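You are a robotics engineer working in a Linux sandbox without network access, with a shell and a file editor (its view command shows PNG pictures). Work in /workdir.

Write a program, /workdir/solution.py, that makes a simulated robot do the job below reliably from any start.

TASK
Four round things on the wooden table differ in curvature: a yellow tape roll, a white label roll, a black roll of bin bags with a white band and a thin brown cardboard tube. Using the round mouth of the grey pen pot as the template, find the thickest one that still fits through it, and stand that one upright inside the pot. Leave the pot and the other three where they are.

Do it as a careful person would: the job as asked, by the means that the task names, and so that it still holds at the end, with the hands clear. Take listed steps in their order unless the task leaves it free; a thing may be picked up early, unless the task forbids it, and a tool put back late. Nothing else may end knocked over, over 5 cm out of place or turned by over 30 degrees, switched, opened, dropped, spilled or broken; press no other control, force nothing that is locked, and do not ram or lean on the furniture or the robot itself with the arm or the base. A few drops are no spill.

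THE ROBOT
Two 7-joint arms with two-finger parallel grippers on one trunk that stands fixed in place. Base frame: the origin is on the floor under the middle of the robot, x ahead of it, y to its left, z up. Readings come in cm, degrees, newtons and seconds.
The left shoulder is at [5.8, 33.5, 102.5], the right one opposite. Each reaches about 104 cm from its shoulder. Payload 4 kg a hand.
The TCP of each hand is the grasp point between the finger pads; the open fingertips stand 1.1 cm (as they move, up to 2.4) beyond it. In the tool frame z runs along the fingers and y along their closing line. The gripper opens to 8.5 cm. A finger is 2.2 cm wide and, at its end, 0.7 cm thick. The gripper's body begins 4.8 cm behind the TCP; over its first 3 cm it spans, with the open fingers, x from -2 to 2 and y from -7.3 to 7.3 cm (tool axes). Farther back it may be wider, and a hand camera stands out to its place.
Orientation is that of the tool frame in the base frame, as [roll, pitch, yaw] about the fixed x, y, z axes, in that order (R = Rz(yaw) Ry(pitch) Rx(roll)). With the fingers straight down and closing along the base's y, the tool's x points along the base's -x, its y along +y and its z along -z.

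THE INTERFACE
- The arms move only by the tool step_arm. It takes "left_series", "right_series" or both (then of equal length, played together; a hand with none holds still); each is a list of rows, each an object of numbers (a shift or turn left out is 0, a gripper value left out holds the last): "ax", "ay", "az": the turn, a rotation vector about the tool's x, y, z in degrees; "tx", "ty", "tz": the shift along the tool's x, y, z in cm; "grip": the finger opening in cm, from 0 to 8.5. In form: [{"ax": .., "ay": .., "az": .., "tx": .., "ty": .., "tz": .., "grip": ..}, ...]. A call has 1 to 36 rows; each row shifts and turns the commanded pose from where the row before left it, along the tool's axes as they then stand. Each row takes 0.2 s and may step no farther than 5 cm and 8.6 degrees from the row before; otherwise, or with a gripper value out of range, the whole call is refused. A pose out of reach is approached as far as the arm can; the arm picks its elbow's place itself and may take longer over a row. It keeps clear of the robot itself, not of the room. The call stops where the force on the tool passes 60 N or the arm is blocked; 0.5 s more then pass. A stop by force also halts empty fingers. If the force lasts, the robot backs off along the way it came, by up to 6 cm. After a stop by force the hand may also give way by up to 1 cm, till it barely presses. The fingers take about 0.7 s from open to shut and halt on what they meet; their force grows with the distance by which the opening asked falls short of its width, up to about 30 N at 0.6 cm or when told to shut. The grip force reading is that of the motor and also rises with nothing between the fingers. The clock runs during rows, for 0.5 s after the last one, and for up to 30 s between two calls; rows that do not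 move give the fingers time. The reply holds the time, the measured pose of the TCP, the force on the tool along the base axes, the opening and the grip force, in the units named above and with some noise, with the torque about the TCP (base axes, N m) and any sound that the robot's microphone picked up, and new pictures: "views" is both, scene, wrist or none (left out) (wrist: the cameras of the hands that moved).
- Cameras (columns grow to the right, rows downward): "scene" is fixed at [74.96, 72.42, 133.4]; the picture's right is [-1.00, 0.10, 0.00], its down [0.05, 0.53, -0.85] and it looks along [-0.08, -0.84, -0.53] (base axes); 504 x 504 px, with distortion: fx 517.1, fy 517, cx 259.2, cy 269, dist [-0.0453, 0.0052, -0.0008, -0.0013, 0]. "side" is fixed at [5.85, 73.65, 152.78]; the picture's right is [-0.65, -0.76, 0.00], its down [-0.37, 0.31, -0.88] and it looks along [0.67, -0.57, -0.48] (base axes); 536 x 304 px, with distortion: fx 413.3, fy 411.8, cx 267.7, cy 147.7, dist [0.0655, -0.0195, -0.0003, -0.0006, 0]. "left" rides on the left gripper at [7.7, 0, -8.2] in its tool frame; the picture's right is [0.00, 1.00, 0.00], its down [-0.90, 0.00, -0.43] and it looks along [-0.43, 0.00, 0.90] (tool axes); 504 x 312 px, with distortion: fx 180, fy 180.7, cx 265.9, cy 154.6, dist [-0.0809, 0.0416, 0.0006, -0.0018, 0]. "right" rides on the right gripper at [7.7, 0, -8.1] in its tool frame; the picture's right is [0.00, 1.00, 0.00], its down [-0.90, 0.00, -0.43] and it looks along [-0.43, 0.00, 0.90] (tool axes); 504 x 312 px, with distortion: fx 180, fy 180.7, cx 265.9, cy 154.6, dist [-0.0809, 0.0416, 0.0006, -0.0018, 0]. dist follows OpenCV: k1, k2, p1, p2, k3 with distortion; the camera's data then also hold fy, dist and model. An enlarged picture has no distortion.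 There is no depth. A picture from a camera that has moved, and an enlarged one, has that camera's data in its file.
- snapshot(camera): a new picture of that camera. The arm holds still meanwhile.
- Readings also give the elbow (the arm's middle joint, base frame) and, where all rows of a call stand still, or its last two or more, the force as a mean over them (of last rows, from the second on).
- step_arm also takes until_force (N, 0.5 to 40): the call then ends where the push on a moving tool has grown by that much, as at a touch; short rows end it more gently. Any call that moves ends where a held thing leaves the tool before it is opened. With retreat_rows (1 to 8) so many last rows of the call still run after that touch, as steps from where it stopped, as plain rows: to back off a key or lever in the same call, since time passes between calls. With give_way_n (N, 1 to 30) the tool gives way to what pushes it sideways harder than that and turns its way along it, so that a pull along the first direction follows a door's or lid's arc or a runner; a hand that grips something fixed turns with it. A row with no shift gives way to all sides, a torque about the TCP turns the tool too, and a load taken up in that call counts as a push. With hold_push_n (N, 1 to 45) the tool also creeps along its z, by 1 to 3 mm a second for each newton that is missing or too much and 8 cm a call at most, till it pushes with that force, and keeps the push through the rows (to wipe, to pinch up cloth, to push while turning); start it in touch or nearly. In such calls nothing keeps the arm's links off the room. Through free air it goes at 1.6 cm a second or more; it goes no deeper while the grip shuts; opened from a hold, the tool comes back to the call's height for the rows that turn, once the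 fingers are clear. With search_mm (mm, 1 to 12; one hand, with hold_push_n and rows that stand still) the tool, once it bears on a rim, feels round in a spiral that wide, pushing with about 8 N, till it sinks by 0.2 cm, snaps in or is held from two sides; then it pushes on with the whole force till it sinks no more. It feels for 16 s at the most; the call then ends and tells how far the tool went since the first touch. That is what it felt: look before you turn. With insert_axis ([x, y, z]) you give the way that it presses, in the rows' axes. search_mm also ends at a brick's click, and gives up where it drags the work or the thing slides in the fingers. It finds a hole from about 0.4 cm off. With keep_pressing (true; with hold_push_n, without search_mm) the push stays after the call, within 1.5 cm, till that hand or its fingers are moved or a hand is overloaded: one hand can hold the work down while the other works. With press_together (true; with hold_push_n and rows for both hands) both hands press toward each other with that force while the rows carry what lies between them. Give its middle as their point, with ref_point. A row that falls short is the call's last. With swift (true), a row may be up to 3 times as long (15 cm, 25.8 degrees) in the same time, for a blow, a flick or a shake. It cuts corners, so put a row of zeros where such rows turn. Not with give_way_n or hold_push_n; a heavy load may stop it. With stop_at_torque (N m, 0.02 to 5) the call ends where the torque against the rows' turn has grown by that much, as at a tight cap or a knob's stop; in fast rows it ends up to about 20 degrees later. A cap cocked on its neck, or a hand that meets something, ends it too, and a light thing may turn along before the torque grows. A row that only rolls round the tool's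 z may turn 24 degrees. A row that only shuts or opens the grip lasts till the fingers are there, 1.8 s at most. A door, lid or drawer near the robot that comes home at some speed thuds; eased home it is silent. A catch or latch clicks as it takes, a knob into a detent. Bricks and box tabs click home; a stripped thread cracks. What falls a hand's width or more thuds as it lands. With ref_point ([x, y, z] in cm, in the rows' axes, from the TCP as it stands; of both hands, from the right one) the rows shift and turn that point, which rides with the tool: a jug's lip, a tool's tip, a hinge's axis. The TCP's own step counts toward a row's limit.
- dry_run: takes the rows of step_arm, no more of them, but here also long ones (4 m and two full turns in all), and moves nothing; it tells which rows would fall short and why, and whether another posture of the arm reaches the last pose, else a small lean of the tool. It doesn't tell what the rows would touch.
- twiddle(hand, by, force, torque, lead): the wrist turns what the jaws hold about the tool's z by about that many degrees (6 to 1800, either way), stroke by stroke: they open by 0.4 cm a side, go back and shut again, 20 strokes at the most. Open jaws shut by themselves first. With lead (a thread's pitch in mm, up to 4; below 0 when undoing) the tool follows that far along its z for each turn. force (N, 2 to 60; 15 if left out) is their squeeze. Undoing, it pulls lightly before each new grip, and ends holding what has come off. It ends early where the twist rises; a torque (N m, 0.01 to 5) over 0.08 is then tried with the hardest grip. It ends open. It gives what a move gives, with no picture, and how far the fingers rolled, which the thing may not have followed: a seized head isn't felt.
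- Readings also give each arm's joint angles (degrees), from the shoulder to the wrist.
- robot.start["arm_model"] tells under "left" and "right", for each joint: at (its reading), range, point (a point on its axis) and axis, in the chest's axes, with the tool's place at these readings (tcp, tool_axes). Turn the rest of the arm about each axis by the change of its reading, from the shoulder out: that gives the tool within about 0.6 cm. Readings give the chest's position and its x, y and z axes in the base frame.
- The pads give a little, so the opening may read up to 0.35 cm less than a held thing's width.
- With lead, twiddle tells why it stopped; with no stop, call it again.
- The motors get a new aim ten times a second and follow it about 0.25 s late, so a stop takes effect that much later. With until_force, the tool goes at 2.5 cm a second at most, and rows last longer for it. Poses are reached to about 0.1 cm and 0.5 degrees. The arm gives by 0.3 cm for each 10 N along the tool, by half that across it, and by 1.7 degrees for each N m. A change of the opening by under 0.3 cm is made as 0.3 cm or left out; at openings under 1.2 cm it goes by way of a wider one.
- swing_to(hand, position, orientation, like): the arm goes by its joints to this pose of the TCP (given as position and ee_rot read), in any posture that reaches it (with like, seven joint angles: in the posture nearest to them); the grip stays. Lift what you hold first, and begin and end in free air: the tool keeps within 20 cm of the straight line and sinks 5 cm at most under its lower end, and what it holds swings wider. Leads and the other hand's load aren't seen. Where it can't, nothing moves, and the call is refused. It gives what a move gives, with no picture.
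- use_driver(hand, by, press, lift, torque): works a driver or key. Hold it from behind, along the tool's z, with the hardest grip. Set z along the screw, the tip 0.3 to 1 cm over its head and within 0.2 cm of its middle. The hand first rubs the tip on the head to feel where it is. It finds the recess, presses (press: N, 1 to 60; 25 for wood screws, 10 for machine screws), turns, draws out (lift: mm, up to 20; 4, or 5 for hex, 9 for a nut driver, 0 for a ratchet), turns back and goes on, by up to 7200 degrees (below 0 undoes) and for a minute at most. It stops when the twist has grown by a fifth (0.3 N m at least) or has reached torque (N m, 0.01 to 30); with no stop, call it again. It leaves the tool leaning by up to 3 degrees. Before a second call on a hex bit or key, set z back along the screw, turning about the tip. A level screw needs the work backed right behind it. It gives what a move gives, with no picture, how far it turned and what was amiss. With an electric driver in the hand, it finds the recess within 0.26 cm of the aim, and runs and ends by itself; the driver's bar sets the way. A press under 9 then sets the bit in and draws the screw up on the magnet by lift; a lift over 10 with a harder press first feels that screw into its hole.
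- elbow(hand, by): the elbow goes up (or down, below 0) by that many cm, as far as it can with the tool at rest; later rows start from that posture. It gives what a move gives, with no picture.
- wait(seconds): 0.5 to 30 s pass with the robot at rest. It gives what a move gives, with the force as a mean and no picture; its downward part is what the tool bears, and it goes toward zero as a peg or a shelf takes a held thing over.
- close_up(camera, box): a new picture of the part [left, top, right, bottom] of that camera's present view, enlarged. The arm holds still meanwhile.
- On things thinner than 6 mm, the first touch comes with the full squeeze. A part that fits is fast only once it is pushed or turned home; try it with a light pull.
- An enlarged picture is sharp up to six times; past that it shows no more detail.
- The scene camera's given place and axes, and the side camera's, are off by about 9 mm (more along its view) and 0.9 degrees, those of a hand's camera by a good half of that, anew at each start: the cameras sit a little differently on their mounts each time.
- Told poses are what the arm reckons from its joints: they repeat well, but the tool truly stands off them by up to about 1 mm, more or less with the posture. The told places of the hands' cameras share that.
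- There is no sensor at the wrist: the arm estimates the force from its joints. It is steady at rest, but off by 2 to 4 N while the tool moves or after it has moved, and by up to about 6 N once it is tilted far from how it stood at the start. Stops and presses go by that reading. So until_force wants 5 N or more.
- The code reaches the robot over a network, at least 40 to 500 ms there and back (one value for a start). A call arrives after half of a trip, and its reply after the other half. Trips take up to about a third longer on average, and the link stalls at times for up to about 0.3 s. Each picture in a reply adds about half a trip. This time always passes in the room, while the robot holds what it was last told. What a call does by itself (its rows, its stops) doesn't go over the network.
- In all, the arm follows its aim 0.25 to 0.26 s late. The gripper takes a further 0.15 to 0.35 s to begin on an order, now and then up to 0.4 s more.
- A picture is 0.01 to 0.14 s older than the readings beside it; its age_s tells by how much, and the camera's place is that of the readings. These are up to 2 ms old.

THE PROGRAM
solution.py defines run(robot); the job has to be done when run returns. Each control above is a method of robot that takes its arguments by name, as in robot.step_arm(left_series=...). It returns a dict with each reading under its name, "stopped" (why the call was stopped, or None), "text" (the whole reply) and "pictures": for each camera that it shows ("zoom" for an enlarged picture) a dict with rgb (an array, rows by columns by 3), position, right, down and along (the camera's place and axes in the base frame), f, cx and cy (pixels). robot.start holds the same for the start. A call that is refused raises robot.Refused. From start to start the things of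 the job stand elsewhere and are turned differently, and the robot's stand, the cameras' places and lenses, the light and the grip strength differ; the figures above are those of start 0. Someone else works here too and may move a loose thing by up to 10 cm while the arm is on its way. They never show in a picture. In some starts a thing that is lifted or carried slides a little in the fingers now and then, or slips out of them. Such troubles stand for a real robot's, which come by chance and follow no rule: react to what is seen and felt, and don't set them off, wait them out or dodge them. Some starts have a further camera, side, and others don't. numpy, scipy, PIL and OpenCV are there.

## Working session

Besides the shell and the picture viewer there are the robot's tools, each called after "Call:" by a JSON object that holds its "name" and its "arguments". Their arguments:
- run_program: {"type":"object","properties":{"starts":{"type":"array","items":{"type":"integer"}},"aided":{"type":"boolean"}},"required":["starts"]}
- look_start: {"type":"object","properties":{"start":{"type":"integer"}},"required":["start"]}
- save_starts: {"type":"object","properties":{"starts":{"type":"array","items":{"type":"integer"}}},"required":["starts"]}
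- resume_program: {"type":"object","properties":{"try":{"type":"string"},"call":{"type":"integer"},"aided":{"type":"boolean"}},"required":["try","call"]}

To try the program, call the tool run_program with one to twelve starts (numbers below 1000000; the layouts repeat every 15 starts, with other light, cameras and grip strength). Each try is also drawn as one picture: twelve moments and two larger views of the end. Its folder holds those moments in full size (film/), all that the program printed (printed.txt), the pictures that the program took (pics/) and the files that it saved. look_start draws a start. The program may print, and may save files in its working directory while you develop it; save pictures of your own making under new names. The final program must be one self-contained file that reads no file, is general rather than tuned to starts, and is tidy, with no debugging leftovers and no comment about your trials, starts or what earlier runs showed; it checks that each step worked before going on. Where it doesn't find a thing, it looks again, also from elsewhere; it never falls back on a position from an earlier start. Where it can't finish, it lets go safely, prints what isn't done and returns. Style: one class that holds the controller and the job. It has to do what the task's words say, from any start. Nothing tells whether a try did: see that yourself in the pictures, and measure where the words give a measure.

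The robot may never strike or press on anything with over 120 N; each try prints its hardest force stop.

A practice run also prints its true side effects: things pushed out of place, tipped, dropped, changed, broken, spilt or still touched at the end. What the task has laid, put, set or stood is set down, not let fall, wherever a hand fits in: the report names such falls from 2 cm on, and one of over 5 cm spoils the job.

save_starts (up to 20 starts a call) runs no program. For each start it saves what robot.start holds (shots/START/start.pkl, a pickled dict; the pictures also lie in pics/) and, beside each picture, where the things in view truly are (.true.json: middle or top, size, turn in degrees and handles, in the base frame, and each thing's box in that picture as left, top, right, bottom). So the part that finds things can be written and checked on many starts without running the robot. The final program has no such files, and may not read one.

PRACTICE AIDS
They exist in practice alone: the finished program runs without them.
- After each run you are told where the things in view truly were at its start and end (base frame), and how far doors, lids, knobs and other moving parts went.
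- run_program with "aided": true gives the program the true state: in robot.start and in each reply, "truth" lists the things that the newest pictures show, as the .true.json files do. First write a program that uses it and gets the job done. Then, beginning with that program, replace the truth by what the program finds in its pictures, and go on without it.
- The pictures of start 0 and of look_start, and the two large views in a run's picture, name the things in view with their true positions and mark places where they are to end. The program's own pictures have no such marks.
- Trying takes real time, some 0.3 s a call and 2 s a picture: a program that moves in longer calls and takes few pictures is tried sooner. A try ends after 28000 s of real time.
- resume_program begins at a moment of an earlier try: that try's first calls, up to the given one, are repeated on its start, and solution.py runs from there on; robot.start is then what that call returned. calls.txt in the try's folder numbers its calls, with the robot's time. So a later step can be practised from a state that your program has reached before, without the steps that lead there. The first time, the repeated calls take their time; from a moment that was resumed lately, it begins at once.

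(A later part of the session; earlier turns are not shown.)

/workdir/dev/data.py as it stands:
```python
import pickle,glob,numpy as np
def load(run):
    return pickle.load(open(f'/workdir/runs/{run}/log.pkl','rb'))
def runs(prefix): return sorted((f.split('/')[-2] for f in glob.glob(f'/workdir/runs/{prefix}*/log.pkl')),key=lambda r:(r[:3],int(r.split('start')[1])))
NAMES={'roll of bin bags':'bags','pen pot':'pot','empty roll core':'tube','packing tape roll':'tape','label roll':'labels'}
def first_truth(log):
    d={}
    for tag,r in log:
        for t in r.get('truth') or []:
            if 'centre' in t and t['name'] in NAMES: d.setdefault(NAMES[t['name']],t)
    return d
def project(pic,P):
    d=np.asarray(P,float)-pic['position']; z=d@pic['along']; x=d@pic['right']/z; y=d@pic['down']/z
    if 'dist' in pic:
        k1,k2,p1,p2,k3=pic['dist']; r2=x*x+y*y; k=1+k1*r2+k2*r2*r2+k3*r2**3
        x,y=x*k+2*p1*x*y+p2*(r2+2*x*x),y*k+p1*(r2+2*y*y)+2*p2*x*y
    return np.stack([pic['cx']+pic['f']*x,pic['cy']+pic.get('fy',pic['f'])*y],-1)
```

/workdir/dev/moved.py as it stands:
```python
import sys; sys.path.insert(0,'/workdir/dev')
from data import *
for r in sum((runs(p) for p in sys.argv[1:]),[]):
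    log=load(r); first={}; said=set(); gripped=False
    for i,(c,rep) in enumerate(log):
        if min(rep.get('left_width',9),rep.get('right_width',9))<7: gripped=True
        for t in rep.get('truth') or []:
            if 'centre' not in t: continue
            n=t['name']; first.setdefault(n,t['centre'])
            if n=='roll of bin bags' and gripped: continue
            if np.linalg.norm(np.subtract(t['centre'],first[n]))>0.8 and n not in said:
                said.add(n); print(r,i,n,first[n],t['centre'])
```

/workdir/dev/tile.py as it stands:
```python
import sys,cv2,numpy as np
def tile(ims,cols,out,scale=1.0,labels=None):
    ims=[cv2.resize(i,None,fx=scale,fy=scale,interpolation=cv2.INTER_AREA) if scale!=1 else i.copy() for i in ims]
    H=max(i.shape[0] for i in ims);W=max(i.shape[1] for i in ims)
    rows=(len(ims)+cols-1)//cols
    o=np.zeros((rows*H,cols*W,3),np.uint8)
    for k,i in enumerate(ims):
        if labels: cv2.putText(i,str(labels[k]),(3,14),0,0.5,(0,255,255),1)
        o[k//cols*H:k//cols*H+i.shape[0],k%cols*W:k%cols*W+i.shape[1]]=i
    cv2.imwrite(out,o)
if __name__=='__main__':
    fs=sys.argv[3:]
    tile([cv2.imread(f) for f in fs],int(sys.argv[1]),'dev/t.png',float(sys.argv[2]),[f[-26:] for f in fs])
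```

```bash
cd /workdir && ls && ls runs | tail -15 && cat dev/build.sh && python3 dev/moved.py 019 | tail -30
```

```text
dev
pics
runs
shots
solution.py
src
start0
018_start211
018_start212
018_start213
019_start126
019_start161
019_start214
019_start215
019_start216
019_start217
019_start218
019_start219
019_start220
019_start221
019_start222
019_start223
#!/bin/sh
# usage: build.sh [final | extra files...]
cd /workdir; cat src/[a-z]_*.py > dev/sol.py
if [ "$1" = final ]; then cp dev/sol.py solution.py; else cat dev/sol.py dev/debug_tail.py "$@" > solution.py; fi
python3 -c "import sys; sys.dont_write_bytecode=True; sys.path.insert(0,'/workdir'); import solution"
019_start126 61 packing tape roll [103.7, -7.7, 77.8] [108.4, -9.1, 77.8]
019_start214 133 pen pot [80.3, -12.6, 80.3] [80.5, -13.5, 80.3]
019_start218 164 packing tape roll [105.3, -3.1, 77.8] [110.0, -5.3, 77.8]
019_start219 57 pen pot [69.2, -10.4, 80.3] [67.4, -9.4, 80.3]
019_start220 71 pen pot [87.1, -22.2, 80.3] [87.2, -23.2, 80.3]
```

```bash
cd /workdir && cat runs/019_start218/printed.txt; cut -c1-220 runs/019_start218/dbg.txt | tail -120
```

```text
The mouth is 7.5 cm wide; the roll of bin bags 5.1, the label roll 8.2, the tape roll 10.8, the cardboard tube 3.0.
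The thickest that fits is the roll of bin bags.
Setback: the roll has slid down in the fingers.
drop at 3 8
Setback: the roll slipped out of the fingers.
Setback: the roll slipped out of the fingers.
Setback: the roll slipped out of the fingers.
Setback: the roll slipped out of the fingers.
Setback: the roll has slid down in the fingers.
Done: the roll of bin bags stands upright in the pot.
< plan_carry <plan right worth 18.4 grasp [81.3  7.1 89.7] z [ 0.94  0.22 -0.26] end z [ 0.95 -0.17 -0.26] swivel 0 flip True spot None skew -15.0> 
> grasp <plan right worth 18.4 grasp [81.3  7.1 89.7] z [ 0.94  0.22 -0.26] end z [ 0.95 -0.17 -0.26] swivel 0 flip True spot None skew -15.0>
  #244 swing_to right t=351.4 [66.17, 4.5, 108.7] q=[44, 30, -1, 104, -53, -40, 37] F=[1.4, -1.2, 1.0] w=8.51  
> confirm_roll <bags [81.3   7.12 85.2 ] tilt 0.0 head -42>
< confirm_roll <bags [81.21  7.22 85.24] tilt 0.0 head -126> agree [0.92 0.91] TRUE ([81.4, 7.2, 84.9], 0)
  #248 step_arm right t=354.9 [71.94, 5.06, 92.5] q=[38, 53, -3, 99, -34, -52, 18] F=[0.3, 0.1, 1.5] w=8.51  
> confirm_roll <bags [81.21  7.22 85.24] tilt 0.0 head -126>
< confirm_roll <bags [81.12  7.22 85.22] tilt 0.1 head -29> agree [0.92 0.92] TRUE ([81.4, 7.2, 84.9], 0)
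> confirm <tube [67.96 -5.96 77.22] tilt 90.0 head -4>
< confirm None agree [] TRUE None
> confirm <tube [83.   -2.   77.23] tilt 90.0 head 130>
< confirm None agree [0.] TRUE None
  #253 step_arm right t=358.0 [76.38, 6.06, 90.94] q=[37, 57, -2, 90, -34, -47, 20] F=[0.3, -1.4, 0.8] w=8.51  
> confirm_roll <bags [81.12  7.22 85.22] tilt 0.1 head -29>
< confirm_roll <bags [81.12  7.23 85.23] tilt 0.0 head -54> agree [0.83 0.9 ] TRUE ([81.4, 7.2, 84.9], 0)
> confirm <tube [67.96 -5.96 77.22] tilt 90.0 head -4>
< confirm None agree [] TRUE None
> confirm <tube [73.    2.   77.23] tilt 90.0 head 150>
< confirm None agree [0.] TRUE None
  #258 step_arm right t=361.1 [81.1, 7.28, 89.74] q=[36, 62, 0, 79, -35, -40, 22] F=[0.0, -0.4, 1.4] w=8.51  
> confirm_roll <bags [81.12  7.23 85.23] tilt 0.0 head -54>
< confirm_roll <bags [81.13  7.2  85.23] tilt 0.0 head 178> agree [0.77 0.83] TRUE ([81.4, 7.2, 84.9], 0)
> confirm <tube [67.96 -5.96 77.22] tilt 90.0 head -4>
< confirm None agree [] TRUE None
> confirm <tube [61.    2.   77.23] tilt 90.0 head 10>
< confirm None agree [0.] TRUE None
  #263 step_arm right t=364.7 [81.12, 7.25, 89.76] q=[36, 62, -1, 79, -35, -40, 22] F=[0.0, -0.6, 1.5] w=5.15  
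> carry <plan right worth 18.4 grasp [81.3  7.1 89.7] z [ 0.94  0.22 -0.26] end z [ 0.95 -0.17 -0.26] swivel 0 flip True spot None skew -15.0>
> lift 4.5
  #264 step_arm right t=366.3 [81.07, 7.31, 94.23] q=[36, 57, 1, 80, -38, -37, 25] F=[1.9, -1.5, -2.7] w=5.15  
> watch_held 
< watch_held None <bags [81.35  7.45 86.66] tilt 0.3 head -84> in tool [-7.23 -0.04  2.26] agree 0.94 TRUE ([81.4, 7.4, 86.6], 1)
! carry RuntimeError('the roll has slid down in the fingers')
> put_down 
  #267 step_arm right t=367.7 [81.08, 7.3, 94.19] q=[36, 57, 1, 80, -38, -37, 25] F=[2.1, -1.2, -2.6] w=5.15  
  #268 step_arm right t=369.8 [81.11, 7.41, 92.56] q=[36, 59, 0, 80, -37, -38, 24] F=[2.2, -0.8, 2.0] w=5.15 stopped in row 5 (right hand): the force on the tool changed by as much as  
> withdraw 
  #269 step_arm right t=371.2 [81.11, 7.41, 92.56] q=[36, 59, 0, 80, -37, -38, 24] F=[1.8, -1.2, 2.0] w=8.51  
  #270 step_arm right t=373.8 [71.64, 5.18, 95.19] q=[40, 49, -1, 100, -36, -49, 19] F=[2.4, 0.4, 0.9] w=8.51  
  #271 step_arm right t=376.0 [66.97, 4.95, 108.71] q=[46, 31, 2, 103, -51, -38, 34] F=[1.8, -0.5, 0.1] w=8.51  
> review 
  #272 swing_to right t=381.9 [45.01, -30.04, 120.03] q=[-26, -15, 3, 114, -53, 61, 80] F=[2.3, -1.1, 1.5] w=8.51  
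> find_roll 
> confirm_roll <bags [82.    8.   85.24] tilt 0.0 head 0>
< confirm_roll <bags [81.39  7.63 85.19] tilt 0.0 head 11> agree [0.96 0.96] TRUE ([81.5, 7.7, 84.9], 0)
< find_roll True 
> confirm <pot [ 85.11 -26.53  80.56] tilt 0.0 head -9>
< confirm <pot [ 85.11 -26.54  80.56] tilt 0.0 head 11> agree [0.82] TRUE ([85.3, -26.4, 80.3], 0)
> plan_carry 
< plan_carry <plan right worth 18.4 grasp [81.4  7.6 89.7] z [ 0.94  0.23 -0.26] end z [ 0.95 -0.17 -0.26] swivel 0 flip True spot None skew -15.0> 
> grasp <plan right worth 18.4 grasp [81.4  7.6 89.7] z [ 0.94  0.23 -0.26] end z [ 0.95 -0.17 -0.26] swivel 0 flip True spot None skew -15.0>
  #281 swing_to right t=390.1 [66.21, 4.97, 108.76] q=[44, 31, -2, 104, -52, -40, 37] F=[2.3, -1.6, 1.7] w=8.51  
> confirm_roll <bags [81.39  7.63 85.19] tilt 0.0 head 11>
< confirm_roll <bags [81.29  7.72 85.24] tilt 0.0 head -139> agree [0.91 0.91] TRUE ([81.5, 7.7, 84.9], 0)
  #285 step_arm right t=393.6 [72.01, 5.49, 92.35] q=[39, 53, -3, 99, -35, -52, 18] F=[2.3, -0.2, 0.9] w=8.51  
> confirm_roll <bags [81.29  7.72 85.24] tilt 0.0 head -139>
< confirm_roll <bags [81.22  7.74 85.23] tilt 0.1 head -32> agree [0.93 0.93] TRUE ([81.5, 7.7, 84.9], 0)
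> confirm <tube [67.96 -5.96 77.22] tilt 90.0 head -4>
< confirm None agree [] TRUE None
> confirm <tube [83.   -1.   77.23] tilt 90.0 head 130>
< confirm None agree [0.] TRUE None
  #290 step_arm right t=396.7 [76.52, 6.61, 90.95] q=[37, 57, -2, 89, -34, -46, 20] F=[0.9, 0.5, 0.7] w=8.51  
> confirm_roll <bags [81.22  7.74 85.23] tilt 0.1 head -32>
< confirm_roll <bags [81.24  7.73 85.23] tilt 0.0 head -51> agree [0.82 0.86] TRUE ([81.5, 7.7, 84.9], 0)
> confirm <tube [67.96 -5.96 77.22] tilt 90.0 head -4>
< confirm None agree [] TRUE None
> confirm <tube [61.    0.   77.23] tilt 90.0 head 20>
< confirm None agree [0.] TRUE None
  #295 step_arm right t=399.9 [81.2, 7.74, 89.7] q=[36, 62, 0, 78, -35, -40, 22] F=[0.7, -0.2, 0.9] w=8.51  
> confirm_roll <bags [81.24  7.73 85.23] tilt 0.0 head -51>
< confirm_roll <bags [81.23  7.71 85.23] tilt 0.0 head 142> agree [0.76 0.8 ] TRUE ([81.5, 7.7, 84.9], 0)
> confirm <tube [67.96 -5.96 77.22] tilt 90.0 head -4>
< confirm None agree [] TRUE None
> confirm <tube [79.    4.   77.23] tilt 90.0 head 170>
< confirm None agree [0.] TRUE None
  #300 step_arm right t=403.4 [81.17, 7.76, 89.71] q=[36, 62, 0, 78, -35, -40, 22] F=[1.4, -0.5, 0.2] w=5.13  
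> carry <plan right worth 18.4 grasp [81.4  7.6 89.7] z [ 0.94  0.23 -0.26] end z [ 0.95 -0.17 -0.26] swivel 0 flip True spot None skew -15.0>
> lift 4.5
  #301 step_arm right t=405.1 [81.18, 7.75, 94.22] q=[37, 58, 1, 79, -38, -36, 26] F=[2.4, -0.5, -3.9] w=5.13  
> watch_held 
< watch_held None <bags [81.35  7.74 89.62] tilt 0.2 head 81> in tool [-4.4   0.04  1.35] agree 0.84 TRUE ([81.5, 7.8, 89.5], 0)
  #305 step_arm right t=408.9 [84.4, -3.88, 94.25] q=[29, 56, 2, 84, -36, -38, 22] F=[1.0, 0.9, -2.0] w=5.13  
> watch_held 
< watch_held None <bags [84.54 -3.87 89.67] tilt 0.2 head -65> in tool [-4.39  0.02  1.33] agree 0.96 TRUE ([84.8, -3.9, 89.5], 0)
  #309 step_arm right t=412.3 [84.73, -15.94, 94.29] q=[22, 53, 4, 91, -33, -42, 17] F=[-0.1, 0.7, -1.9] w=5.13  
> watch_held 
< watch_held None <bags [ 84.8  -15.9   89.69] tilt 0.0 head -178> in tool [-4.43 -0.04  1.25] agree 0.98 TRUE ([85.1, -16.0, 89.5], 0)
> confirm <pot [ 85.11 -26.54  80.56] tilt 0.0 head 11>
< confirm None agree [0.4] TRUE ([85.3, -26.4, 80.3], 0)
> confirm <pot [ 81.   -24.    80.57] tilt 0.0 head 0>
< confirm None agree [0.38] TRUE ([85.3, -26.4, 80.3], 0)
> bring_over_pot 
> lift 9.225378887987773
  #315 step_arm right t=416.0 [84.74, -15.91, 103.63] q=[24, 44, 6, 89, -41, -32, 26] F=[1.6, 0.3, -3.1] w=5.13  
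> confirm <pot [ 85.11 -26.54  80.56] tilt 0.0 head 11>
< confirm <pot [ 85.1  -26.53  80.56] tilt 0.0 head -152> agree [0.8] TRUE ([85.3, -26.4, 80.3], 0)
> watch_held 
< watch_held None <bags [ 84.74 -15.93  99.02] tilt 0.2 head 174> in tool [-4.46  0.02  1.19] agree 0.97 TRUE ([85.1, -16.0, 98.8], 0)
  #320 step_arm right t=419.2 [85.01, -26.5, 103.61] q=[9, 41, 0, 94, -21, -32, 15] F=[0.5, 1.1, -1.8] w=5.13  
> confirm <pot [ 85.1  -26.53  80.56] tilt 0.0 head -152>
< confirm <pot [ 85.1  -26.55  80.56] tilt 0.0 head 110> agree [0.87] TRUE ([85.3, -26.4, 80.3], 0)
> watch_held 
< watch_held None <bags [ 85.01 -26.45  99.07] tilt 0.2 head 179> in tool [-4.39 -0.04  1.17] agree 0.90 TRUE ([85.4, -26.6, 98.8], 0)
> lower 
  #324 step_arm right t=426.8 [85.09, -26.49, 90.1] q=[7, 56, -3, 96, -15, -48, 9] F=[0.5, 0.2, 2.2] w=5.13 stopped in row 25 (right hand): the force on the tool changed by as much as 
> watch_held 
< watch_held None <bags [ 85.05 -26.4   85.49] tilt 0.2 head -164> in tool [-4.46 -0.07  1.15] agree 0.85 TRUE ([85.4, -26.6, 85.3], 0)
< lower True 
> withdraw 
  #327 step_arm right t=428.6 [85.01, -26.49, 90.11] q=[7, 56, -3, 96, -15, -48, 9] F=[0.4, 0.1, 2.3] w=8.51  
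  #328 step_arm right t=431.2 [75.36, -26.01, 92.69] q=[9, 48, -4, 115, -16, -60, 7] F=[1.4, 0.6, 0.7] w=8.51  
  #329 step_arm right t=433.6 [70.1, -24.25, 108.75] q=[15, 23, -2, 119, -29, -40, 19] F=[0.7, 0.0, 0.6] w=8.51  
> review 
  #330 swing_to right t=439.5 [45.0, -30.03, 120.02] q=[-26, -14, 3, 114, -53, 61, 80] F=[0.5, -1.5, 0.3] w=8.51  
> find_roll 
> confirm_roll <bags [ 86.   -27.    85.24] tilt 0.0 head 0>
< confirm_roll <bags [ 85.33 -26.78  85.29] tilt 0.0 head 10> agree [0.97 0.96] TRUE ([85.4, -26.6, 85.3], 0)
< find_roll True 
> confirm <pot [ 85.1  -26.55  80.56] tilt 0.0 head 110>
< confirm <pot [ 85.1  -26.56  80.56] tilt 0.0 head 37> agree [0.84] TRUE ([85.3, -26.4, 80.3], 0)
```

```bash
cd /workdir && grep -nE "^(  #|!|> (grasp|carry|plan_carry|put_down|lift|withdraw)|< watch_held|< plan_carry)" runs/019_start218/dbg.txt | cut -c1-230 | head -130
```

```text
2:  #1 step_arm left t=4.9 [54.04, 23.97, 120.92] q=[4, 5, -1, 78, -10, 71, -159] F=[-0.8, 0.5, -2.4] w=8.51  
3:  #2 step_arm right t=7.8 [54.03, -24.01, 121.04] q=[-53, 22, -88, 76, 25, 74, 175] F=[0.4, 0.9, 0.0] w=8.51  
4:  #15 swing_to left t=23.9 [45.0, 29.99, 120.02] q=[-26, -15, 3, 114, -53, 61, 80] F=[1.0, 0.3, -2.4] w=8.51  
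5:  #16 swing_to right t=30.2 [44.99, -30.05, 119.99] q=[-28, -14, 2, 114, -54, 62, 81] F=[1.7, 0.4, -0.5] w=8.51  
7:> plan_carry 
8:< plan_carry <plan right worth 17.1 grasp [75.4 26.7 89.7] z [ 0.31  0.89 -0.34] end z [ 0.77  0.54 -0.34] swivel 0 flip True spot None skew 30.0> 
9:> grasp <plan right worth 17.1 grasp [75.4 26.7 89.7] z [ 0.31  0.89 -0.34] end z [ 0.77  0.54 -0.34] swivel 0 flip True spot None skew 30.0>
10:  #31 swing_to right t=46.5 [66.96, 16.54, 108.71] q=[23, 42, -1, 76, 91, -44, -71] F=[1.7, -2.1, 1.7] w=8.51  
13:  #35 step_arm right t=50.0 [72.42, 17.83, 93.14] q=[21, 61, -3, 67, 83, -44, -56] F=[1.5, -2.0, 2.2] w=8.51  
18:  #40 step_arm right t=53.3 [73.75, 22.31, 91.46] q=[24, 66, -2, 58, 84, -41, -61] F=[1.2, -2.3, 1.0] w=8.51  
21:  #44 step_arm right t=56.3 [75.32, 26.75, 89.77] q=[28, 73, 0, 45, 88, -40, -71] F=[0.7, -1.4, -0.9] w=8.51  
26:  #49 step_arm right t=59.6 [75.37, 26.7, 89.81] q=[28, 73, 0, 45, 88, -40, -71] F=[0.5, -1.7, -0.3] w=5.15  
27:> carry <plan right worth 17.1 grasp [75.4 26.7 89.7] z [ 0.31  0.89 -0.34] end z [ 0.77  0.54 -0.34] swivel 0 flip True spot None skew 30.0>
28:> lift 4.5
29:  #50 step_arm right t=61.4 [75.33, 26.67, 94.21] q=[29, 69, 2, 45, 91, -41, -76] F=[1.1, -2.8, -2.3] w=5.15  
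31:< watch_held None <bags [75.35 26.7  86.17] tilt 0.4 head -22> in tool [-7.55  0.06  2.77] agree 0.86 TRUE ([75.3, 26.7, 86.2], 1)
32:! carry RuntimeError('the roll has slid down in the fingers')
33:> put_down 
34:  #53 step_arm right t=63.5 [75.24, 26.75, 94.25] q=[29, 69, 2, 46, 91, -40, -76] F=[1.4, -3.0, -1.8] w=5.15  
35:  #54 step_arm right t=64.9 [75.18, 26.76, 93.03] q=[29, 70, 1, 46, 90, -40, -74] F=[0.1, -1.8, 3.4] w=5.15  
36:> withdraw 
37:  #55 step_arm right t=67.1 [75.19, 26.76, 93.02] q=[29, 70, 1, 46, 90, -40, -74] F=[0.8, -1.4, 1.0] w=8.51  
38:  #56 step_arm right t=69.8 [72.1, 17.86, 96.09] q=[21, 58, -2, 68, 84, -44, -59] F=[0.1, -1.2, 0.2] w=8.51  
39:  #57 step_arm right t=71.8 [67.91, 16.85, 108.64] q=[23, 43, 0, 73, 92, -44, -72] F=[1.5, -1.4, -1.4] w=8.51  
41:  #58 swing_to right t=81.8 [44.97, -30.03, 120.01] q=[-25, -15, 4, 114, -52, 61, 79] F=[1.5, -1.7, -0.4] w=8.51  
48:> plan_carry 
49:< plan_carry <plan right worth 17.2 grasp [75.1 26.7 89.7] z [ 0.31  0.89 -0.34] end z [ 0.77  0.54 -0.34] swivel 0 flip True spot None skew 30.0> 
50:> grasp <plan right worth 17.2 grasp [75.1 26.7 89.7] z [ 0.31  0.89 -0.34] end z [ 0.77  0.54 -0.34] swivel 0 flip True spot None skew 30.0>
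51:  #67 swing_to right t=94.1 [66.78, 16.54, 108.7] q=[22, 42, -2, 76, 92, -44, -71] F=[0.0, -1.9, 0.8] w=8.51  
54:  #71 step_arm right t=97.7 [71.99, 17.81, 93.19] q=[21, 60, -3, 68, 82, -44, -55] F=[0.9, -1.1, 2.0] w=8.51  
59:  #76 step_arm right t=101.0 [73.52, 22.31, 91.42] q=[25, 66, -2, 58, 84, -41, -60] F=[1.7, -2.6, 1.0] w=8.51  
62:  #80 step_arm right t=104.0 [75.1, 26.73, 89.74] q=[28, 72, 0, 46, 88, -40, -70] F=[0.2, -2.1, 0.5] w=8.51  
67:  #85 step_arm right t=107.4 [75.1, 26.71, 89.74] q=[28, 72, 0, 46, 88, -40, -70] F=[0.2, -2.1, 0.5] w=5.15  
68:> carry <plan right worth 17.2 grasp [75.1 26.7 89.7] z [ 0.31  0.89 -0.34] end z [ 0.77  0.54 -0.34] swivel 0 flip True spot None skew 30.0>
69:> lift 4.5
70:  #86 step_arm right t=109.0 [75.06, 26.74, 94.21] q=[29, 68, 2, 46, 91, -40, -76] F=[0.5, -1.1, -3.4] w=5.15  
72:< watch_held None <bags [75.1  26.74 89.72] tilt 0.0 head -62> in tool [-4.21  0.04  1.55] agree 0.85 TRUE ([75.2, 26.8, 89.5], 0)
73:  #90 step_arm right t=113.8 [82.47, 7.37, 94.18] q=[14, 62, 1, 62, 82, -42, -61] F=[0.6, 0.1, -1.1] w=5.15  
75:< watch_held None <bags [82.48  7.4  89.48] tilt 0.3 head -103> in tool [-4.41 -0.    1.61] agree 0.90 TRUE ([82.6, 7.5, 89.4], 0)
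84:  #98 step_arm right t=118.4 [85.31, -4.07, 94.44] q=[7, 59, 2, 68, 78, -43, -57] F=[1.4, -0.7, -0.6] w=5.15  
86:< watch_held None <bags [85.27 -4.15 89.75] tilt 0.3 head 51> in tool [-4.43  0.03  1.54] agree 0.91 TRUE ([85.4, -4.1, 89.7], 0)
87:  #102 step_arm right t=121.9 [85.16, -15.85, 94.46] q=[-2, 55, 2, 77, 72, -45, -49] F=[1.7, -1.0, -2.6] w=5.15  
89:< watch_held None <bags [ 85.13 -15.9   89.75] tilt 0.1 head -75> in tool [-4.44  0.03  1.55] agree 0.92 TRUE ([85.3, -15.8, 89.7], 0)
90:> lift 9.163034117134472
91:  #106 step_arm right t=125.1 [85.18, -15.84, 103.65] q=[-1, 48, 3, 74, 83, -44, -64] F=[0.9, -1.3, -2.3] w=5.15  
92:  #107 step_arm right t=128.5 [85.14, -26.41, 103.66] q=[-9, 49, 7, 71, 88, -54, -67] F=[1.9, -0.5, -0.4] w=0.0  
93:> withdraw 
94:  #108 step_arm right t=130.1 [85.13, -26.41, 103.58] q=[-9, 49, 7, 71, 88, -54, -67] F=[1.8, -0.5, -0.1] w=8.51  
95:  #109 step_arm right t=132.9 [78.19, -32.76, 107.11] q=[-16, 41, 8, 81, 91, -61, -64] F=[0.6, -0.1, 0.5] w=8.51  
96:  #110 step_arm right t=133.9 [77.61, -32.5, 108.68] q=[-16, 39, 8, 82, 92, -61, -66] F=[0.6, -2.5, -0.5] w=8.51  
98:  #111 swing_to right t=143.4 [44.96, -29.97, 119.98] q=[-25, -15, 4, 114, -52, 61, 80] F=[1.4, -2.1, 0.2] w=8.51  
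107:> grasp <plan right worth 2.3 grasp [85.4 -9.2 79.5] z [ 0.43  0.01 -0.9 ] end z [ 0.32  0.28 -0.9 ] swivel 0 flip False spot [73.00119213  9.58757917] skew None>
108:  #120 swing_to right t=166.5 [74.13, -8.5, 108.71] q=[24, 43, 3, 40, 6, 73, -128] F=[-0.3, -1.3, 0.2] w=8.51  
109:  #121 step_arm right t=167.7 [74.13, -8.51, 108.68] q=[25, 43, 4, 40, 6, 73, -129] F=[0.0, -1.0, -0.1] w=7.31  
112:  #125 step_arm right t=171.7 [81.24, -9.26, 88.61] q=[21, 58, 3, 47, 7, 51, -129] F=[-0.7, 0.1, 0.1] w=7.31  
115:  #129 step_arm right t=174.6 [83.21, -9.32, 84.1] q=[21, 64, 3, 42, 6, 50, -128] F=[-0.1, -0.2, 1.3] w=7.31  
122:  #135 step_arm right t=178.0 [85.27, -9.1, 79.46] q=[20, 71, 4, 34, 6, 50, -128] F=[-1.8, -0.8, 2.0] w=7.31  
123:  #136 step_arm right t=179.8 [85.29, -9.1, 79.53] q=[20, 71, 4, 34, 6, 50, -128] F=[-2.0, -0.6, 1.8] w=5.2  
125:> lift 4.530755371623627
126:  #137 step_arm right t=181.7 [85.29, -9.15, 84.09] q=[20, 68, 4, 32, 5, 55, -127] F=[0.4, 0.1, -0.6] w=0.0 stopped in row 5 (right hand): the held thing left the tool; the commanded  
127:! lift RuntimeError('the roll slipped out of the fingers')
128:! turn_roll RuntimeError('the roll slipped out of the fingers')
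129:> withdraw 
130:  #138 step_arm right t=183.3 [85.3, -9.13, 84.08] q=[20, 68, 4, 32, 5, 55, -127] F=[0.5, -0.1, 0.3] w=8.49  
131:  #139 step_arm right t=185.9 [80.98, -9.27, 93.14] q=[22, 56, 4, 43, 5, 57, -128] F=[0.8, 0.5, 0.2] w=8.49  
132:  #140 step_arm right t=188.3 [75.53, -8.66, 108.79] q=[24, 45, 6, 36, 4, 75, -127] F=[0.1, -0.1, 0.7] w=8.49  
134:  #141 swing_to right t=199.6 [45.0, -30.0, 119.97] q=[-26, -15, 3, 114, -53, 61, 79] F=[1.8, -1.3, 0.4] w=8.49  
143:> grasp <plan right worth -4.8 grasp [ 92.4 -13.5  79.1] z [ 0.52  0.21 -0.83] end z [ 0.08  0.55 -0.83] swivel 0 flip False spot [73.00382023  9.59314701] skew None>
144:  #150 swing_to right t=216.1 [79.88, -14.27, 108.75] q=[12, 41, 0, 48, -6, 57, 33] F=[0.4, -0.7, 2.5] w=8.49  
149:  #155 step_arm right t=220.2 [87.05, -15.37, 87.4] q=[8, 60, -3, 50, -7, 37, 38] F=[0.4, -0.3, 0.8] w=8.49  
152:  #159 step_arm right t=223.0 [89.65, -14.36, 83.32] q=[9, 68, -3, 40, -7, 39, 39] F=[1.1, 0.8, 0.3] w=8.49  
155:  #163 step_arm right t=226.0 [92.26, -13.33, 79.13] q=[10, 76, -2, 28, -7, 42, 37] F=[-0.5, -2.2, 0.3] w=8.49  
156:  #164 step_arm right t=228.0 [92.22, -13.35, 79.01] q=[10, 77, -2, 27, -7, 43, 37] F=[0.2, -0.2, -0.8] w=5.57  
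158:> lift 4.529231953393875
159:  #165 step_arm right t=230.2 [92.3, -13.39, 83.63] q=[10, 73, -2, 26, -6, 46, 36] F=[-0.4, -0.8, 0.5] w=5.29  
160:  #166 step_arm right t=234.0 [76.63, 2.68, 83.71] q=[9, 65, -25, 50, -4, 44, 73] F=[0.0, -1.9, 1.2] w=0.0 stopped in row 15 (right hand): the held thing left the tool; the commanded 
161:! turn_roll RuntimeError('the roll slipped out of the fingers')
162:> withdraw 
163:  #167 step_arm right t=236.2 [76.63, 2.68, 83.71] q=[9, 65, -25, 50, -4, 44, 73] F=[0.1, -1.9, 1.3] w=8.51  
164:  #168 step_arm right t=238.8 [74.19, -2.42, 91.97] q=[3, 55, -27, 58, -5, 47, 74] F=[0.4, -0.5, -1.2] w=8.51  
165:  #169 step_arm right t=241.2 [68.34, -2.16, 108.72] q=[3, 40, -28, 55, -6, 63, 66] F=[0.4, -0.3, -0.8] w=8.51  
167:  #170 swing_to right t=244.7 [44.93, -29.99, 120.02] q=[-26, -15, 3, 114, -53, 61, 80] F=[1.5, -1.1, 0.6] w=8.51  
178:> grasp <plan left worth 16.8 grasp [76.8  6.2 79.5] z [ 0.32 -0.3  -0.9 ] end z [ 0.89  0.43 -0.17] swivel 0 flip False spot [73.05405334 10.39316383] skew None>
179:  #181 swing_to left t=258.9 [66.66, 8.27, 108.72] q=[15, 31, -2, 62, -11, 64, 98] F=[-0.7, 1.9, -0.7] w=8.51  
180:  #182 step_arm left t=260.1 [66.65, 8.3, 108.71] q=[15, 31, -3, 62, -11, 64, 98] F=[-0.6, 1.9, -0.7] w=7.31  
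183:  #186 step_arm left t=264.0 [73.71, 9.18, 88.47] q=[12, 49, -5, 68, -13, 42, 107] F=[0.1, 1.0, -0.3] w=7.31  
186:  #190 step_arm left t=267.0 [75.23, 7.69, 84.11] q=[12, 54, -5, 65, -13, 38, 107] F=[-0.2, 1.9, 0.9] w=7.31  
189:  #194 step_arm left t=269.9 [76.72, 6.2, 79.5] q=[14, 60, -5, 60, -13, 37, 106] F=[-0.6, 0.0, -3.0] w=7.31  
190:  #195 step_arm left t=271.7 [76.71, 6.21, 79.52] q=[14, 60, -5, 61, -13, 37, 106] F=[-0.3, -0.1, -2.8] w=5.2  
192:> lift 4.49915306014104
193:  #196 step_arm left t=273.3 [76.75, 6.2, 84.02] q=[15, 57, -3, 59, -14, 42, 105] F=[0.5, -0.6, -5.8] w=5.2  
194:  #197 step_arm left t=276.7 [73.46, 8.63, 89.15] q=[44, 50, 26, 74, 13, 35, 89] F=[1.9, -0.5, 0.4] w=4.12 stopped in row 15 (left hand): the held thing left the tool; the commanded  
195:! turn_roll RuntimeError('the roll slipped out of the fingers')
196:> withdraw 
197:  #198 step_arm left t=278.5 [73.47, 8.64, 89.14] q=[44, 50, 26, 74, 13, 35, 89] F=[1.8, -0.2, 0.8] w=8.51  
198:  #199 step_arm left t=281.1 [67.78, 6.71, 97.15] q=[51, 40, 28, 78, 16, 43, 87] F=[1.2, 1.1, -2.0] w=8.51  
199:  #200 step_arm left t=283.2 [63.69, 6.38, 108.74] q=[55, 31, 28, 72, 17, 58, 90] F=[3.1, -0.2, -2.1] w=8.51  
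201:  #201 swing_to left t=287.6 [44.99, 29.99, 120.0] q=[-26, -14, 3, 114, -53, 61, 80] F=[0.2, -0.7, -2.6] w=8.51  
210:> grasp <plan left worth 14.4 grasp [80.6  7.2 79.5] z [ 0.24 -0.36 -0.9 ] end z [ 0.96  0.22 -0.17] swivel 0 flip False spot [81.05234529  6.8724902 ] skew None>
211:  #210 swing_to left t=302.0 [71.15, 9.84, 108.65] q=[12, 41, 2, 45, -20, 76, 116] F=[0.2, 1.0, -0.3] w=8.51  
212:  #211 step_arm left t=303.4 [71.12, 9.78, 108.75] q=[12, 41, 2, 45, -20, 76, 116] F=[-0.3, 1.2, -0.9] w=7.31  
215:  #215 step_arm left t=307.2 [78.18, 10.76, 88.5] q=[9, 58, 0, 49, -22, 58, 124] F=[-0.1, 0.7, -0.4] w=7.31  
218:  #219 step_arm left t=310.2 [79.39, 9.03, 83.98] q=[10, 63, -1, 46, -22, 55, 124] F=[-0.8, 0.3, -0.3] w=7.31  
221:  #223 step_arm left t=313.1 [80.67, 7.19, 79.57] q=[12, 68, -1, 41, -21, 53, 123] F=[0.1, 1.1, 0.0] w=7.31  
222:  #224 step_arm left t=315.0 [80.66, 7.2, 79.59] q=[12, 68, -1, 41, -21, 53, 123] F=[0.0, 1.3, -0.5] w=5.15  
224:> lift 4.507366896834
225:  #225 step_arm left t=316.6 [80.7, 7.2, 84.1] q=[12, 66, -1, 39, -20, 58, 121] F=[1.5, 2.2, -6.1] w=5.15  
226:  #226 step_arm left t=324.2 [79.74, 6.64, 89.71] q=[72, 91, 80, 84, 8, 2, 82] F=[-1.8, 2.5, -3.5] w=5.15  
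228:< watch_held None <bags [81.35  7.12 89.87] tilt 0.2 head -127> in tool [-0.44  0.09  1.63] agree 0.80 TRUE ([81.4, 7.1, 89.8], 0)
231:  #229 step_arm left t=327.9 [79.76, 6.69, 84.92] q=[72, 97, 80, 82, 6, 2, 78] F=[0.6, 0.4, -0.4] w=5.15 stopped in row 10 (left hand): the force on the tool changed by as much as  
233:< watch_held None <bags [81.41  7.22 85.08] tilt 0.2 head -145> in tool [-0.45  0.13  1.67] agree 0.76 TRUE ([81.4, 7.2, 85.0], 0)
235:> withdraw 
236:  #232 step_arm left t=330.6 [79.69, 6.6, 84.91] q=[72, 97, 80, 82, 6, 3, 78] F=[0.7, 0.7, -0.4] w=8.51  
237:  #233 step_arm left t=333.2 [70.08, 4.32, 86.59] q=[86, 95, 79, 96, 7, 2, 77] F=[1.0, 0.4, -2.1] w=8.51  
238:  #234 step_arm left t=336.2 [62.33, 3.89, 108.73] q=[98, 64, 86, 105, 23, 9, 89] F=[0.8, 0.9, -4.4] w=8.51  
240:  #235 swing_to left t=343.2 [45.01, 29.98, 120.06] q=[-26, -15, 3, 114, -53, 61, 80] F=[1.4, 0.1, -1.6] w=8.51  
247:> plan_carry 
248:< plan_carry <plan right worth 18.4 grasp [81.3  7.1 89.7] z [ 0.94  0.22 -0.26] end z [ 0.95 -0.17 -0.26] swivel 0 flip True spot None skew -15.0> 
249:> grasp <plan right worth 18.4 grasp [81.3  7.1 89.7] z [ 0.94  0.22 -0.26] end z [ 0.95 -0.17 -0.26] swivel 0 flip True spot None skew -15.0>
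250:  #244 swing_to right t=351.4 [66.17, 4.5, 108.7] q=[44, 30, -1, 104, -53, -40, 37] F=[1.4, -1.2, 1.0] w=8.51  
253:  #248 step_arm right t=354.9 [71.94, 5.06, 92.5] q=[38, 53, -3, 99, -34, -52, 18] F=[0.3, 0.1, 1.5] w=8.51  
260:  #253 step_arm right t=358.0 [76.38, 6.06, 90.94] q=[37, 57, -2, 90, -34, -47, 20] F=[0.3, -1.4, 0.8] w=8.51  
267:  #258 step_arm right t=361.1 [81.1, 7.28, 89.74] q=[36, 62, 0, 79, -35, -40, 22] F=[0.0, -0.4, 1.4] w=8.51  
274:  #263 step_arm right t=364.7 [81.12, 7.25, 89.76] q=[36, 62, -1, 79, -35, -40, 22] F=[0.0, -0.6, 1.5] w=5.15  
275:> carry <plan right worth 18.4 grasp [81.3  7.1 89.7] z [ 0.94  0.22 -0.26] end z [ 0.95 -0.17 -0.26] swivel 0 flip True spot None skew -15.0>
276:> lift 4.5
277:  #264 step_arm right t=366.3 [81.07, 7.31, 94.23] q=[36, 57, 1, 80, -38, -37, 25] F=[1.9, -1.5, -2.7] w=5.15  
279:< watch_held None <bags [81.35  7.45 86.66] tilt 0.3 head -84> in tool [-7.23 -0.04  2.26] agree 0.94 TRUE ([81.4, 7.4, 86.6], 1)
280:! carry RuntimeError('the roll has slid down in the fingers')
281:> put_down 
```

```bash
cd /workdir && cat dev/moved.py; cat dev/logv.py; sed -n 92,160p runs/019_start218/dbg.txt | cut -c1-200; ls runs/019_start218 runs/019_start218/film
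```

```text
import sys; sys.path.insert(0,'/workdir/dev')
from data import *
for r in sum((runs(p) for p in sys.argv[1:]),[]):
    log=load(r); first={}; said=set(); gripped=False
    for i,(c,rep) in enumerate(log):
        if min(rep.get('left_width',9),rep.get('right_width',9))<7: gripped=True
        for t in rep.get('truth') or []:
            if 'centre' not in t: continue
            n=t['name']; first.setdefault(n,t['centre'])
            if n=='roll of bin bags' and gripped: continue
            if np.linalg.norm(np.subtract(t['centre'],first[n]))>0.8 and n not in said:
                said.add(n); print(r,i,n,first[n],t['centre'])
import sys,pickle; sys.dont_write_bytecode=True
sys.path[:0]=['/workdir/dev']
import numpy as np, cv2
from sol import *
from tile import tile
def load(run):
    return pickle.load(open(f'/workdir/runs/{run}/log.pkl','rb'))
def state(run):
    return pickle.load(open(f'/workdir/runs/{run}/state.pkl','rb'))
def pic(log,i):
    (c,p),=log[i][1]['pictures'].items()
    return {**p,'rgb':cv2.imdecode(p['rgb'],1)}
def readings(log,i):
    R={}
    for c,r in log[:i+1]: R.update(r)
    return R
def hands(log,i):
    R=readings(log,i)
    return {h:(np.array(R[h+'_position']),Rotation.from_euler('xyz',R[h+'_ee_rot'],degrees=True).as_matrix(),R[h+'_width']) for h in SIDE}
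def view(log,i,fixes=None):
    p=pic(log,i); H=hands(log,i)
    h=min(SIDE,key=lambda h:np.linalg.norm(H[h][0]+H[h][1]@[7.7,0,-8.2]-p['position']))
    j=PotFitter(Record(start=log[0][1])); j.readings=readings(log,i); v=make_view(p,h,j.screens(h))
    if v and fixes: v=remounted(v,fixes[h])
    if v: v.rgb=p['rgb']
    return v
if __name__=='__main__':
    log=load(sys.argv[1]); idx=[int(a) for a in sys.argv[2:]]
    idx=[i for i in idx if log[i][1].get('pictures')]
    tile([pic(log,i)['rgb'][...,::-1] for i in idx],3,'/workdir/dev/t.png',1,[str(i) for i in idx])
  #107 step_arm right t=128.5 [85.14, -26.41, 103.66] q=[-9, 49, 7, 71, 88, -54, -67] F=[1.9, -0.5, -0.4] w=0.0  
> withdraw 
  #108 step_arm right t=130.1 [85.13, -26.41, 103.58] q=[-9, 49, 7, 71, 88, -54, -67] F=[1.8, -0.5, -0.1] w=8.51  
  #109 step_arm right t=132.9 [78.19, -32.76, 107.11] q=[-16, 41, 8, 81, 91, -61, -64] F=[0.6, -0.1, 0.5] w=8.51  
  #110 step_arm right t=133.9 [77.61, -32.5, 108.68] q=[-16, 39, 8, 82, 92, -61, -66] F=[0.6, -2.5, -0.5] w=8.51  
> review 
  #111 swing_to right t=143.4 [44.96, -29.97, 119.98] q=[-25, -15, 4, 114, -52, 61, 80] F=[1.4, -2.1, 0.2] w=8.51  
> find_roll 
> confirm_roll <bags [87.   -5.   78.29] tilt 90.0 head 70>
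< confirm_roll <bags [87.24 -5.02 78.26] tilt 90.0 head 73> agree [0.84 0.83] TRUE ([87.3, -4.9, 78.0], 90)
< find_roll True 
> confirm <pot [ 85.12 -26.51  80.56] tilt 0.0 head -79>
< confirm <pot [ 85.12 -26.52  80.56] tilt 0.0 head -57> agree [0.78] TRUE ([85.3, -26.4, 80.3], 0)
> plan_righting 
< plan_righting <plan right worth 2.3 grasp [85.4 -9.2 79.5] z [ 0.43  0.01 -0.9 ] end z [ 0.32  0.28 -0.9 ] swivel 0 flip False spot [73.00119213  9.58757917] skew None> 
> grasp <plan right worth 2.3 grasp [85.4 -9.2 79.5] z [ 0.43  0.01 -0.9 ] end z [ 0.32  0.28 -0.9 ] swivel 0 flip False spot [73.00119213  9.58757917] skew None>
  #120 swing_to right t=166.5 [74.13, -8.5, 108.71] q=[24, 43, 3, 40, 6, 73, -128] F=[-0.3, -1.3, 0.2] w=8.51  
  #121 step_arm right t=167.7 [74.13, -8.51, 108.68] q=[25, 43, 4, 40, 6, 73, -129] F=[0.0, -1.0, -0.1] w=7.31  
> confirm_roll <bags [87.24 -5.02 78.26] tilt 90.0 head 73>
< confirm_roll <bags [87.25 -5.   78.27] tilt 90.0 head 73> agree [0.86 0.86] TRUE ([87.3, -4.9, 78.0], 90)
  #125 step_arm right t=171.7 [81.24, -9.26, 88.61] q=[21, 58, 3, 47, 7, 51, -129] F=[-0.7, 0.1, 0.1] w=7.31  
> confirm_roll <bags [87.25 -5.   78.27] tilt 90.0 head 73>
< confirm_roll <bags [87.22 -5.01 78.28] tilt 90.0 head 73> agree [0.82 0.82] TRUE ([87.3, -4.9, 78.0], 90)
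  #129 step_arm right t=174.6 [83.21, -9.32, 84.1] q=[21, 64, 3, 42, 6, 50, -128] F=[-0.1, -0.2, 1.3] w=7.31  
> confirm_roll <bags [87.22 -5.01 78.28] tilt 90.0 head 73>
< confirm_roll <bags [87.17 -5.01 78.29] tilt 90.0 head 73> agree [0.78 0.78] TRUE ([87.3, -4.9, 78.0], 90)
> confirm <pot [ 85.12 -26.52  80.56] tilt 0.0 head -57>
< confirm None agree [0.4] TRUE ([85.3, -26.4, 80.3], 0)
> confirm <pot [ 82.   -27.    80.57] tilt 0.0 head 0>
< confirm None agree [0.4] TRUE ([85.3, -26.4, 80.3], 0)
  #135 step_arm right t=178.0 [85.27, -9.1, 79.46] q=[20, 71, 4, 34, 6, 50, -128] F=[-1.8, -0.8, 2.0] w=7.31  
  #136 step_arm right t=179.8 [85.29, -9.1, 79.53] q=[20, 71, 4, 34, 6, 50, -128] F=[-2.0, -0.6, 1.8] w=5.2  
> turn_roll <plan right worth 2.3 grasp [85.4 -9.2 79.5] z [ 0.43  0.01 -0.9 ] end z [ 0.32  0.28 -0.9 ] swivel 0 flip False spot [73.00119213  9.58757917] skew None>
> lift 4.530755371623627
  #137 step_arm right t=181.7 [85.29, -9.15, 84.09] q=[20, 68, 4, 32, 5, 55, -127] F=[0.4, 0.1, -0.6] w=0.0 stopped in row 5 (right hand): the held thing left the tool; the commanded  
! lift RuntimeError('the roll slipped out of the fingers')
! turn_roll RuntimeError('the roll slipped out of the fingers')
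> withdraw 
  #138 step_arm right t=183.3 [85.3, -9.13, 84.08] q=[20, 68, 4, 32, 5, 55, -127] F=[0.5, -0.1, 0.3] w=8.49  
  #139 step_arm right t=185.9 [80.98, -9.27, 93.14] q=[22, 56, 4, 43, 5, 57, -128] F=[0.8, 0.5, 0.2] w=8.49  
  #140 step_arm right t=188.3 [75.53, -8.66, 108.79] q=[24, 45, 6, 36, 4, 75, -127] F=[0.1, -0.1, 0.7] w=8.49  
> review 
  #141 swing_to right t=199.6 [45.0, -30.0, 119.97] q=[-26, -15, 3, 114, -53, 61, 79] F=[1.8, -1.3, 0.4] w=8.49  
> find_roll 
> confirm_roll <bags [95.   -8.   78.29] tilt 90.0 head 70>
< confirm_roll <bags [94.58 -8.48 78.27] tilt 90.0 head 68> agree [0.78 0.8 ] TRUE ([94.7, -8.4, 78.0], 90)
< find_roll True 
> confirm <pot [ 85.12 -26.52  80.56] tilt 0.0 head -57>
< confirm <pot [ 85.12 -26.52  80.57] tilt 0.0 head -13> agree [0.79] TRUE ([85.3, -26.4, 80.3], 0)
> plan_righting 
< plan_righting <plan right worth -4.8 grasp [ 92.4 -13.5  79.1] z [ 0.52  0.21 -0.83] end z [ 0.08  0.55 -0.83] swivel 0 flip False spot [73.00382023  9.59314701] skew None> 
> grasp <plan right worth -4.8 grasp [ 92.4 -13.5  79.1] z [ 0.52  0.21 -0.83] end z [ 0.08  0.55 -0.83] swivel 0 flip False spot [73.00382023  9.59314701] skew None>
  #150 swing_to right t=216.1 [79.88, -14.27, 108.75] q=[12, 41, 0, 48, -6, 57, 33] F=[0.4, -0.7, 2.5] w=8.49  
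> confirm_roll <bags [94.58 -8.48 78.27] tilt 90.0 head 68>
< confirm_roll <bags [94.48 -8.32 78.29] tilt 90.0 head 68> agree [0.76 0.76] TRUE ([94.7, -8.4, 78.0], 90)
> confirm <tape [105.29  -3.33  78.09] tilt 0.0 head -110>
< confirm <tape [105.37  -3.36  78.09] tilt 0.0 head -107> agree [0.67] TRUE None
  #155 step_arm right t=220.2 [87.05, -15.37, 87.4] q=[8, 60, -3, 50, -7, 37, 38] F=[0.4, -0.3, 0.8] w=8.49  
> confirm_roll <bags [94.48 -8.32 78.29] tilt 90.0 head 68>
< confirm_roll <bags [94.49 -8.31 78.29] tilt 90.0 head 68> agree [0.72 0.79] TRUE ([94.7, -8.4, 78.0], 90)
  #159 step_arm right t=223.0 [89.65, -14.36, 83.32] q=[9, 68, -3, 40, -7, 39, 39] F=[1.1, 0.8, 0.3] w=8.49  
> confirm_roll <bags [94.49 -8.31 78.29] tilt 90.0 head 68>
< confirm_roll <bags [94.49 -8.3  78.3 ] tilt 90.0 head 68> agree [0.74 0.78] TRUE ([94.7, -8.4, 78.0], 90)
  #163 step_arm right t=226.0 [92.26, -13.33, 79.13] q=[10, 76, -2, 28, -7, 42, 37] F=[-0.5, -2.2, 0.3] w=8.49  
  #164 step_arm right t=228.0 [92.22, -13.35, 79.01] q=[10, 77, -2, 27, -7, 43, 37] F=[0.2, -0.2, -0.8] w=5.57  
> turn_roll <plan right worth -4.8 grasp [ 92.4 -13.5  79.1] z [ 0.52  0.21 -0.83] end z [ 0.08  0.55 -0.83] swivel 0 flip False spot [73.00382023  9.59314701] skew None>
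> lift 4.529231953393875
  #165 step_arm right t=230.2 [92.3, -13.39, 83.63] q=[10, 73, -2, 26, -6, 46, 36] F=[-0.4, -0.8, 0.5] w=5.29  
  #166 step_arm right t=234.0 [76.63, 2.68, 83.71] q=[9, 65, -25, 50, -4, 44, 73] F=[0.0, -1.9, 1.2] w=0.0 stopped in row 15 (right hand): the held thing left the tool; the commanded 
runs/019_start218:
calls.txt
dbg.txt
film
film.png
log.pkl
pics
printed.txt
solution.py
state.pkl

runs/019_start218/film:
00_0s.png
01_30s.png
02_60s.png
03_82s.png
04_107s.png
05_143s.png
06_175s.png
07_228s.png
08_268s.png
09_324s.png
10_403s.png
11_450s.png
```

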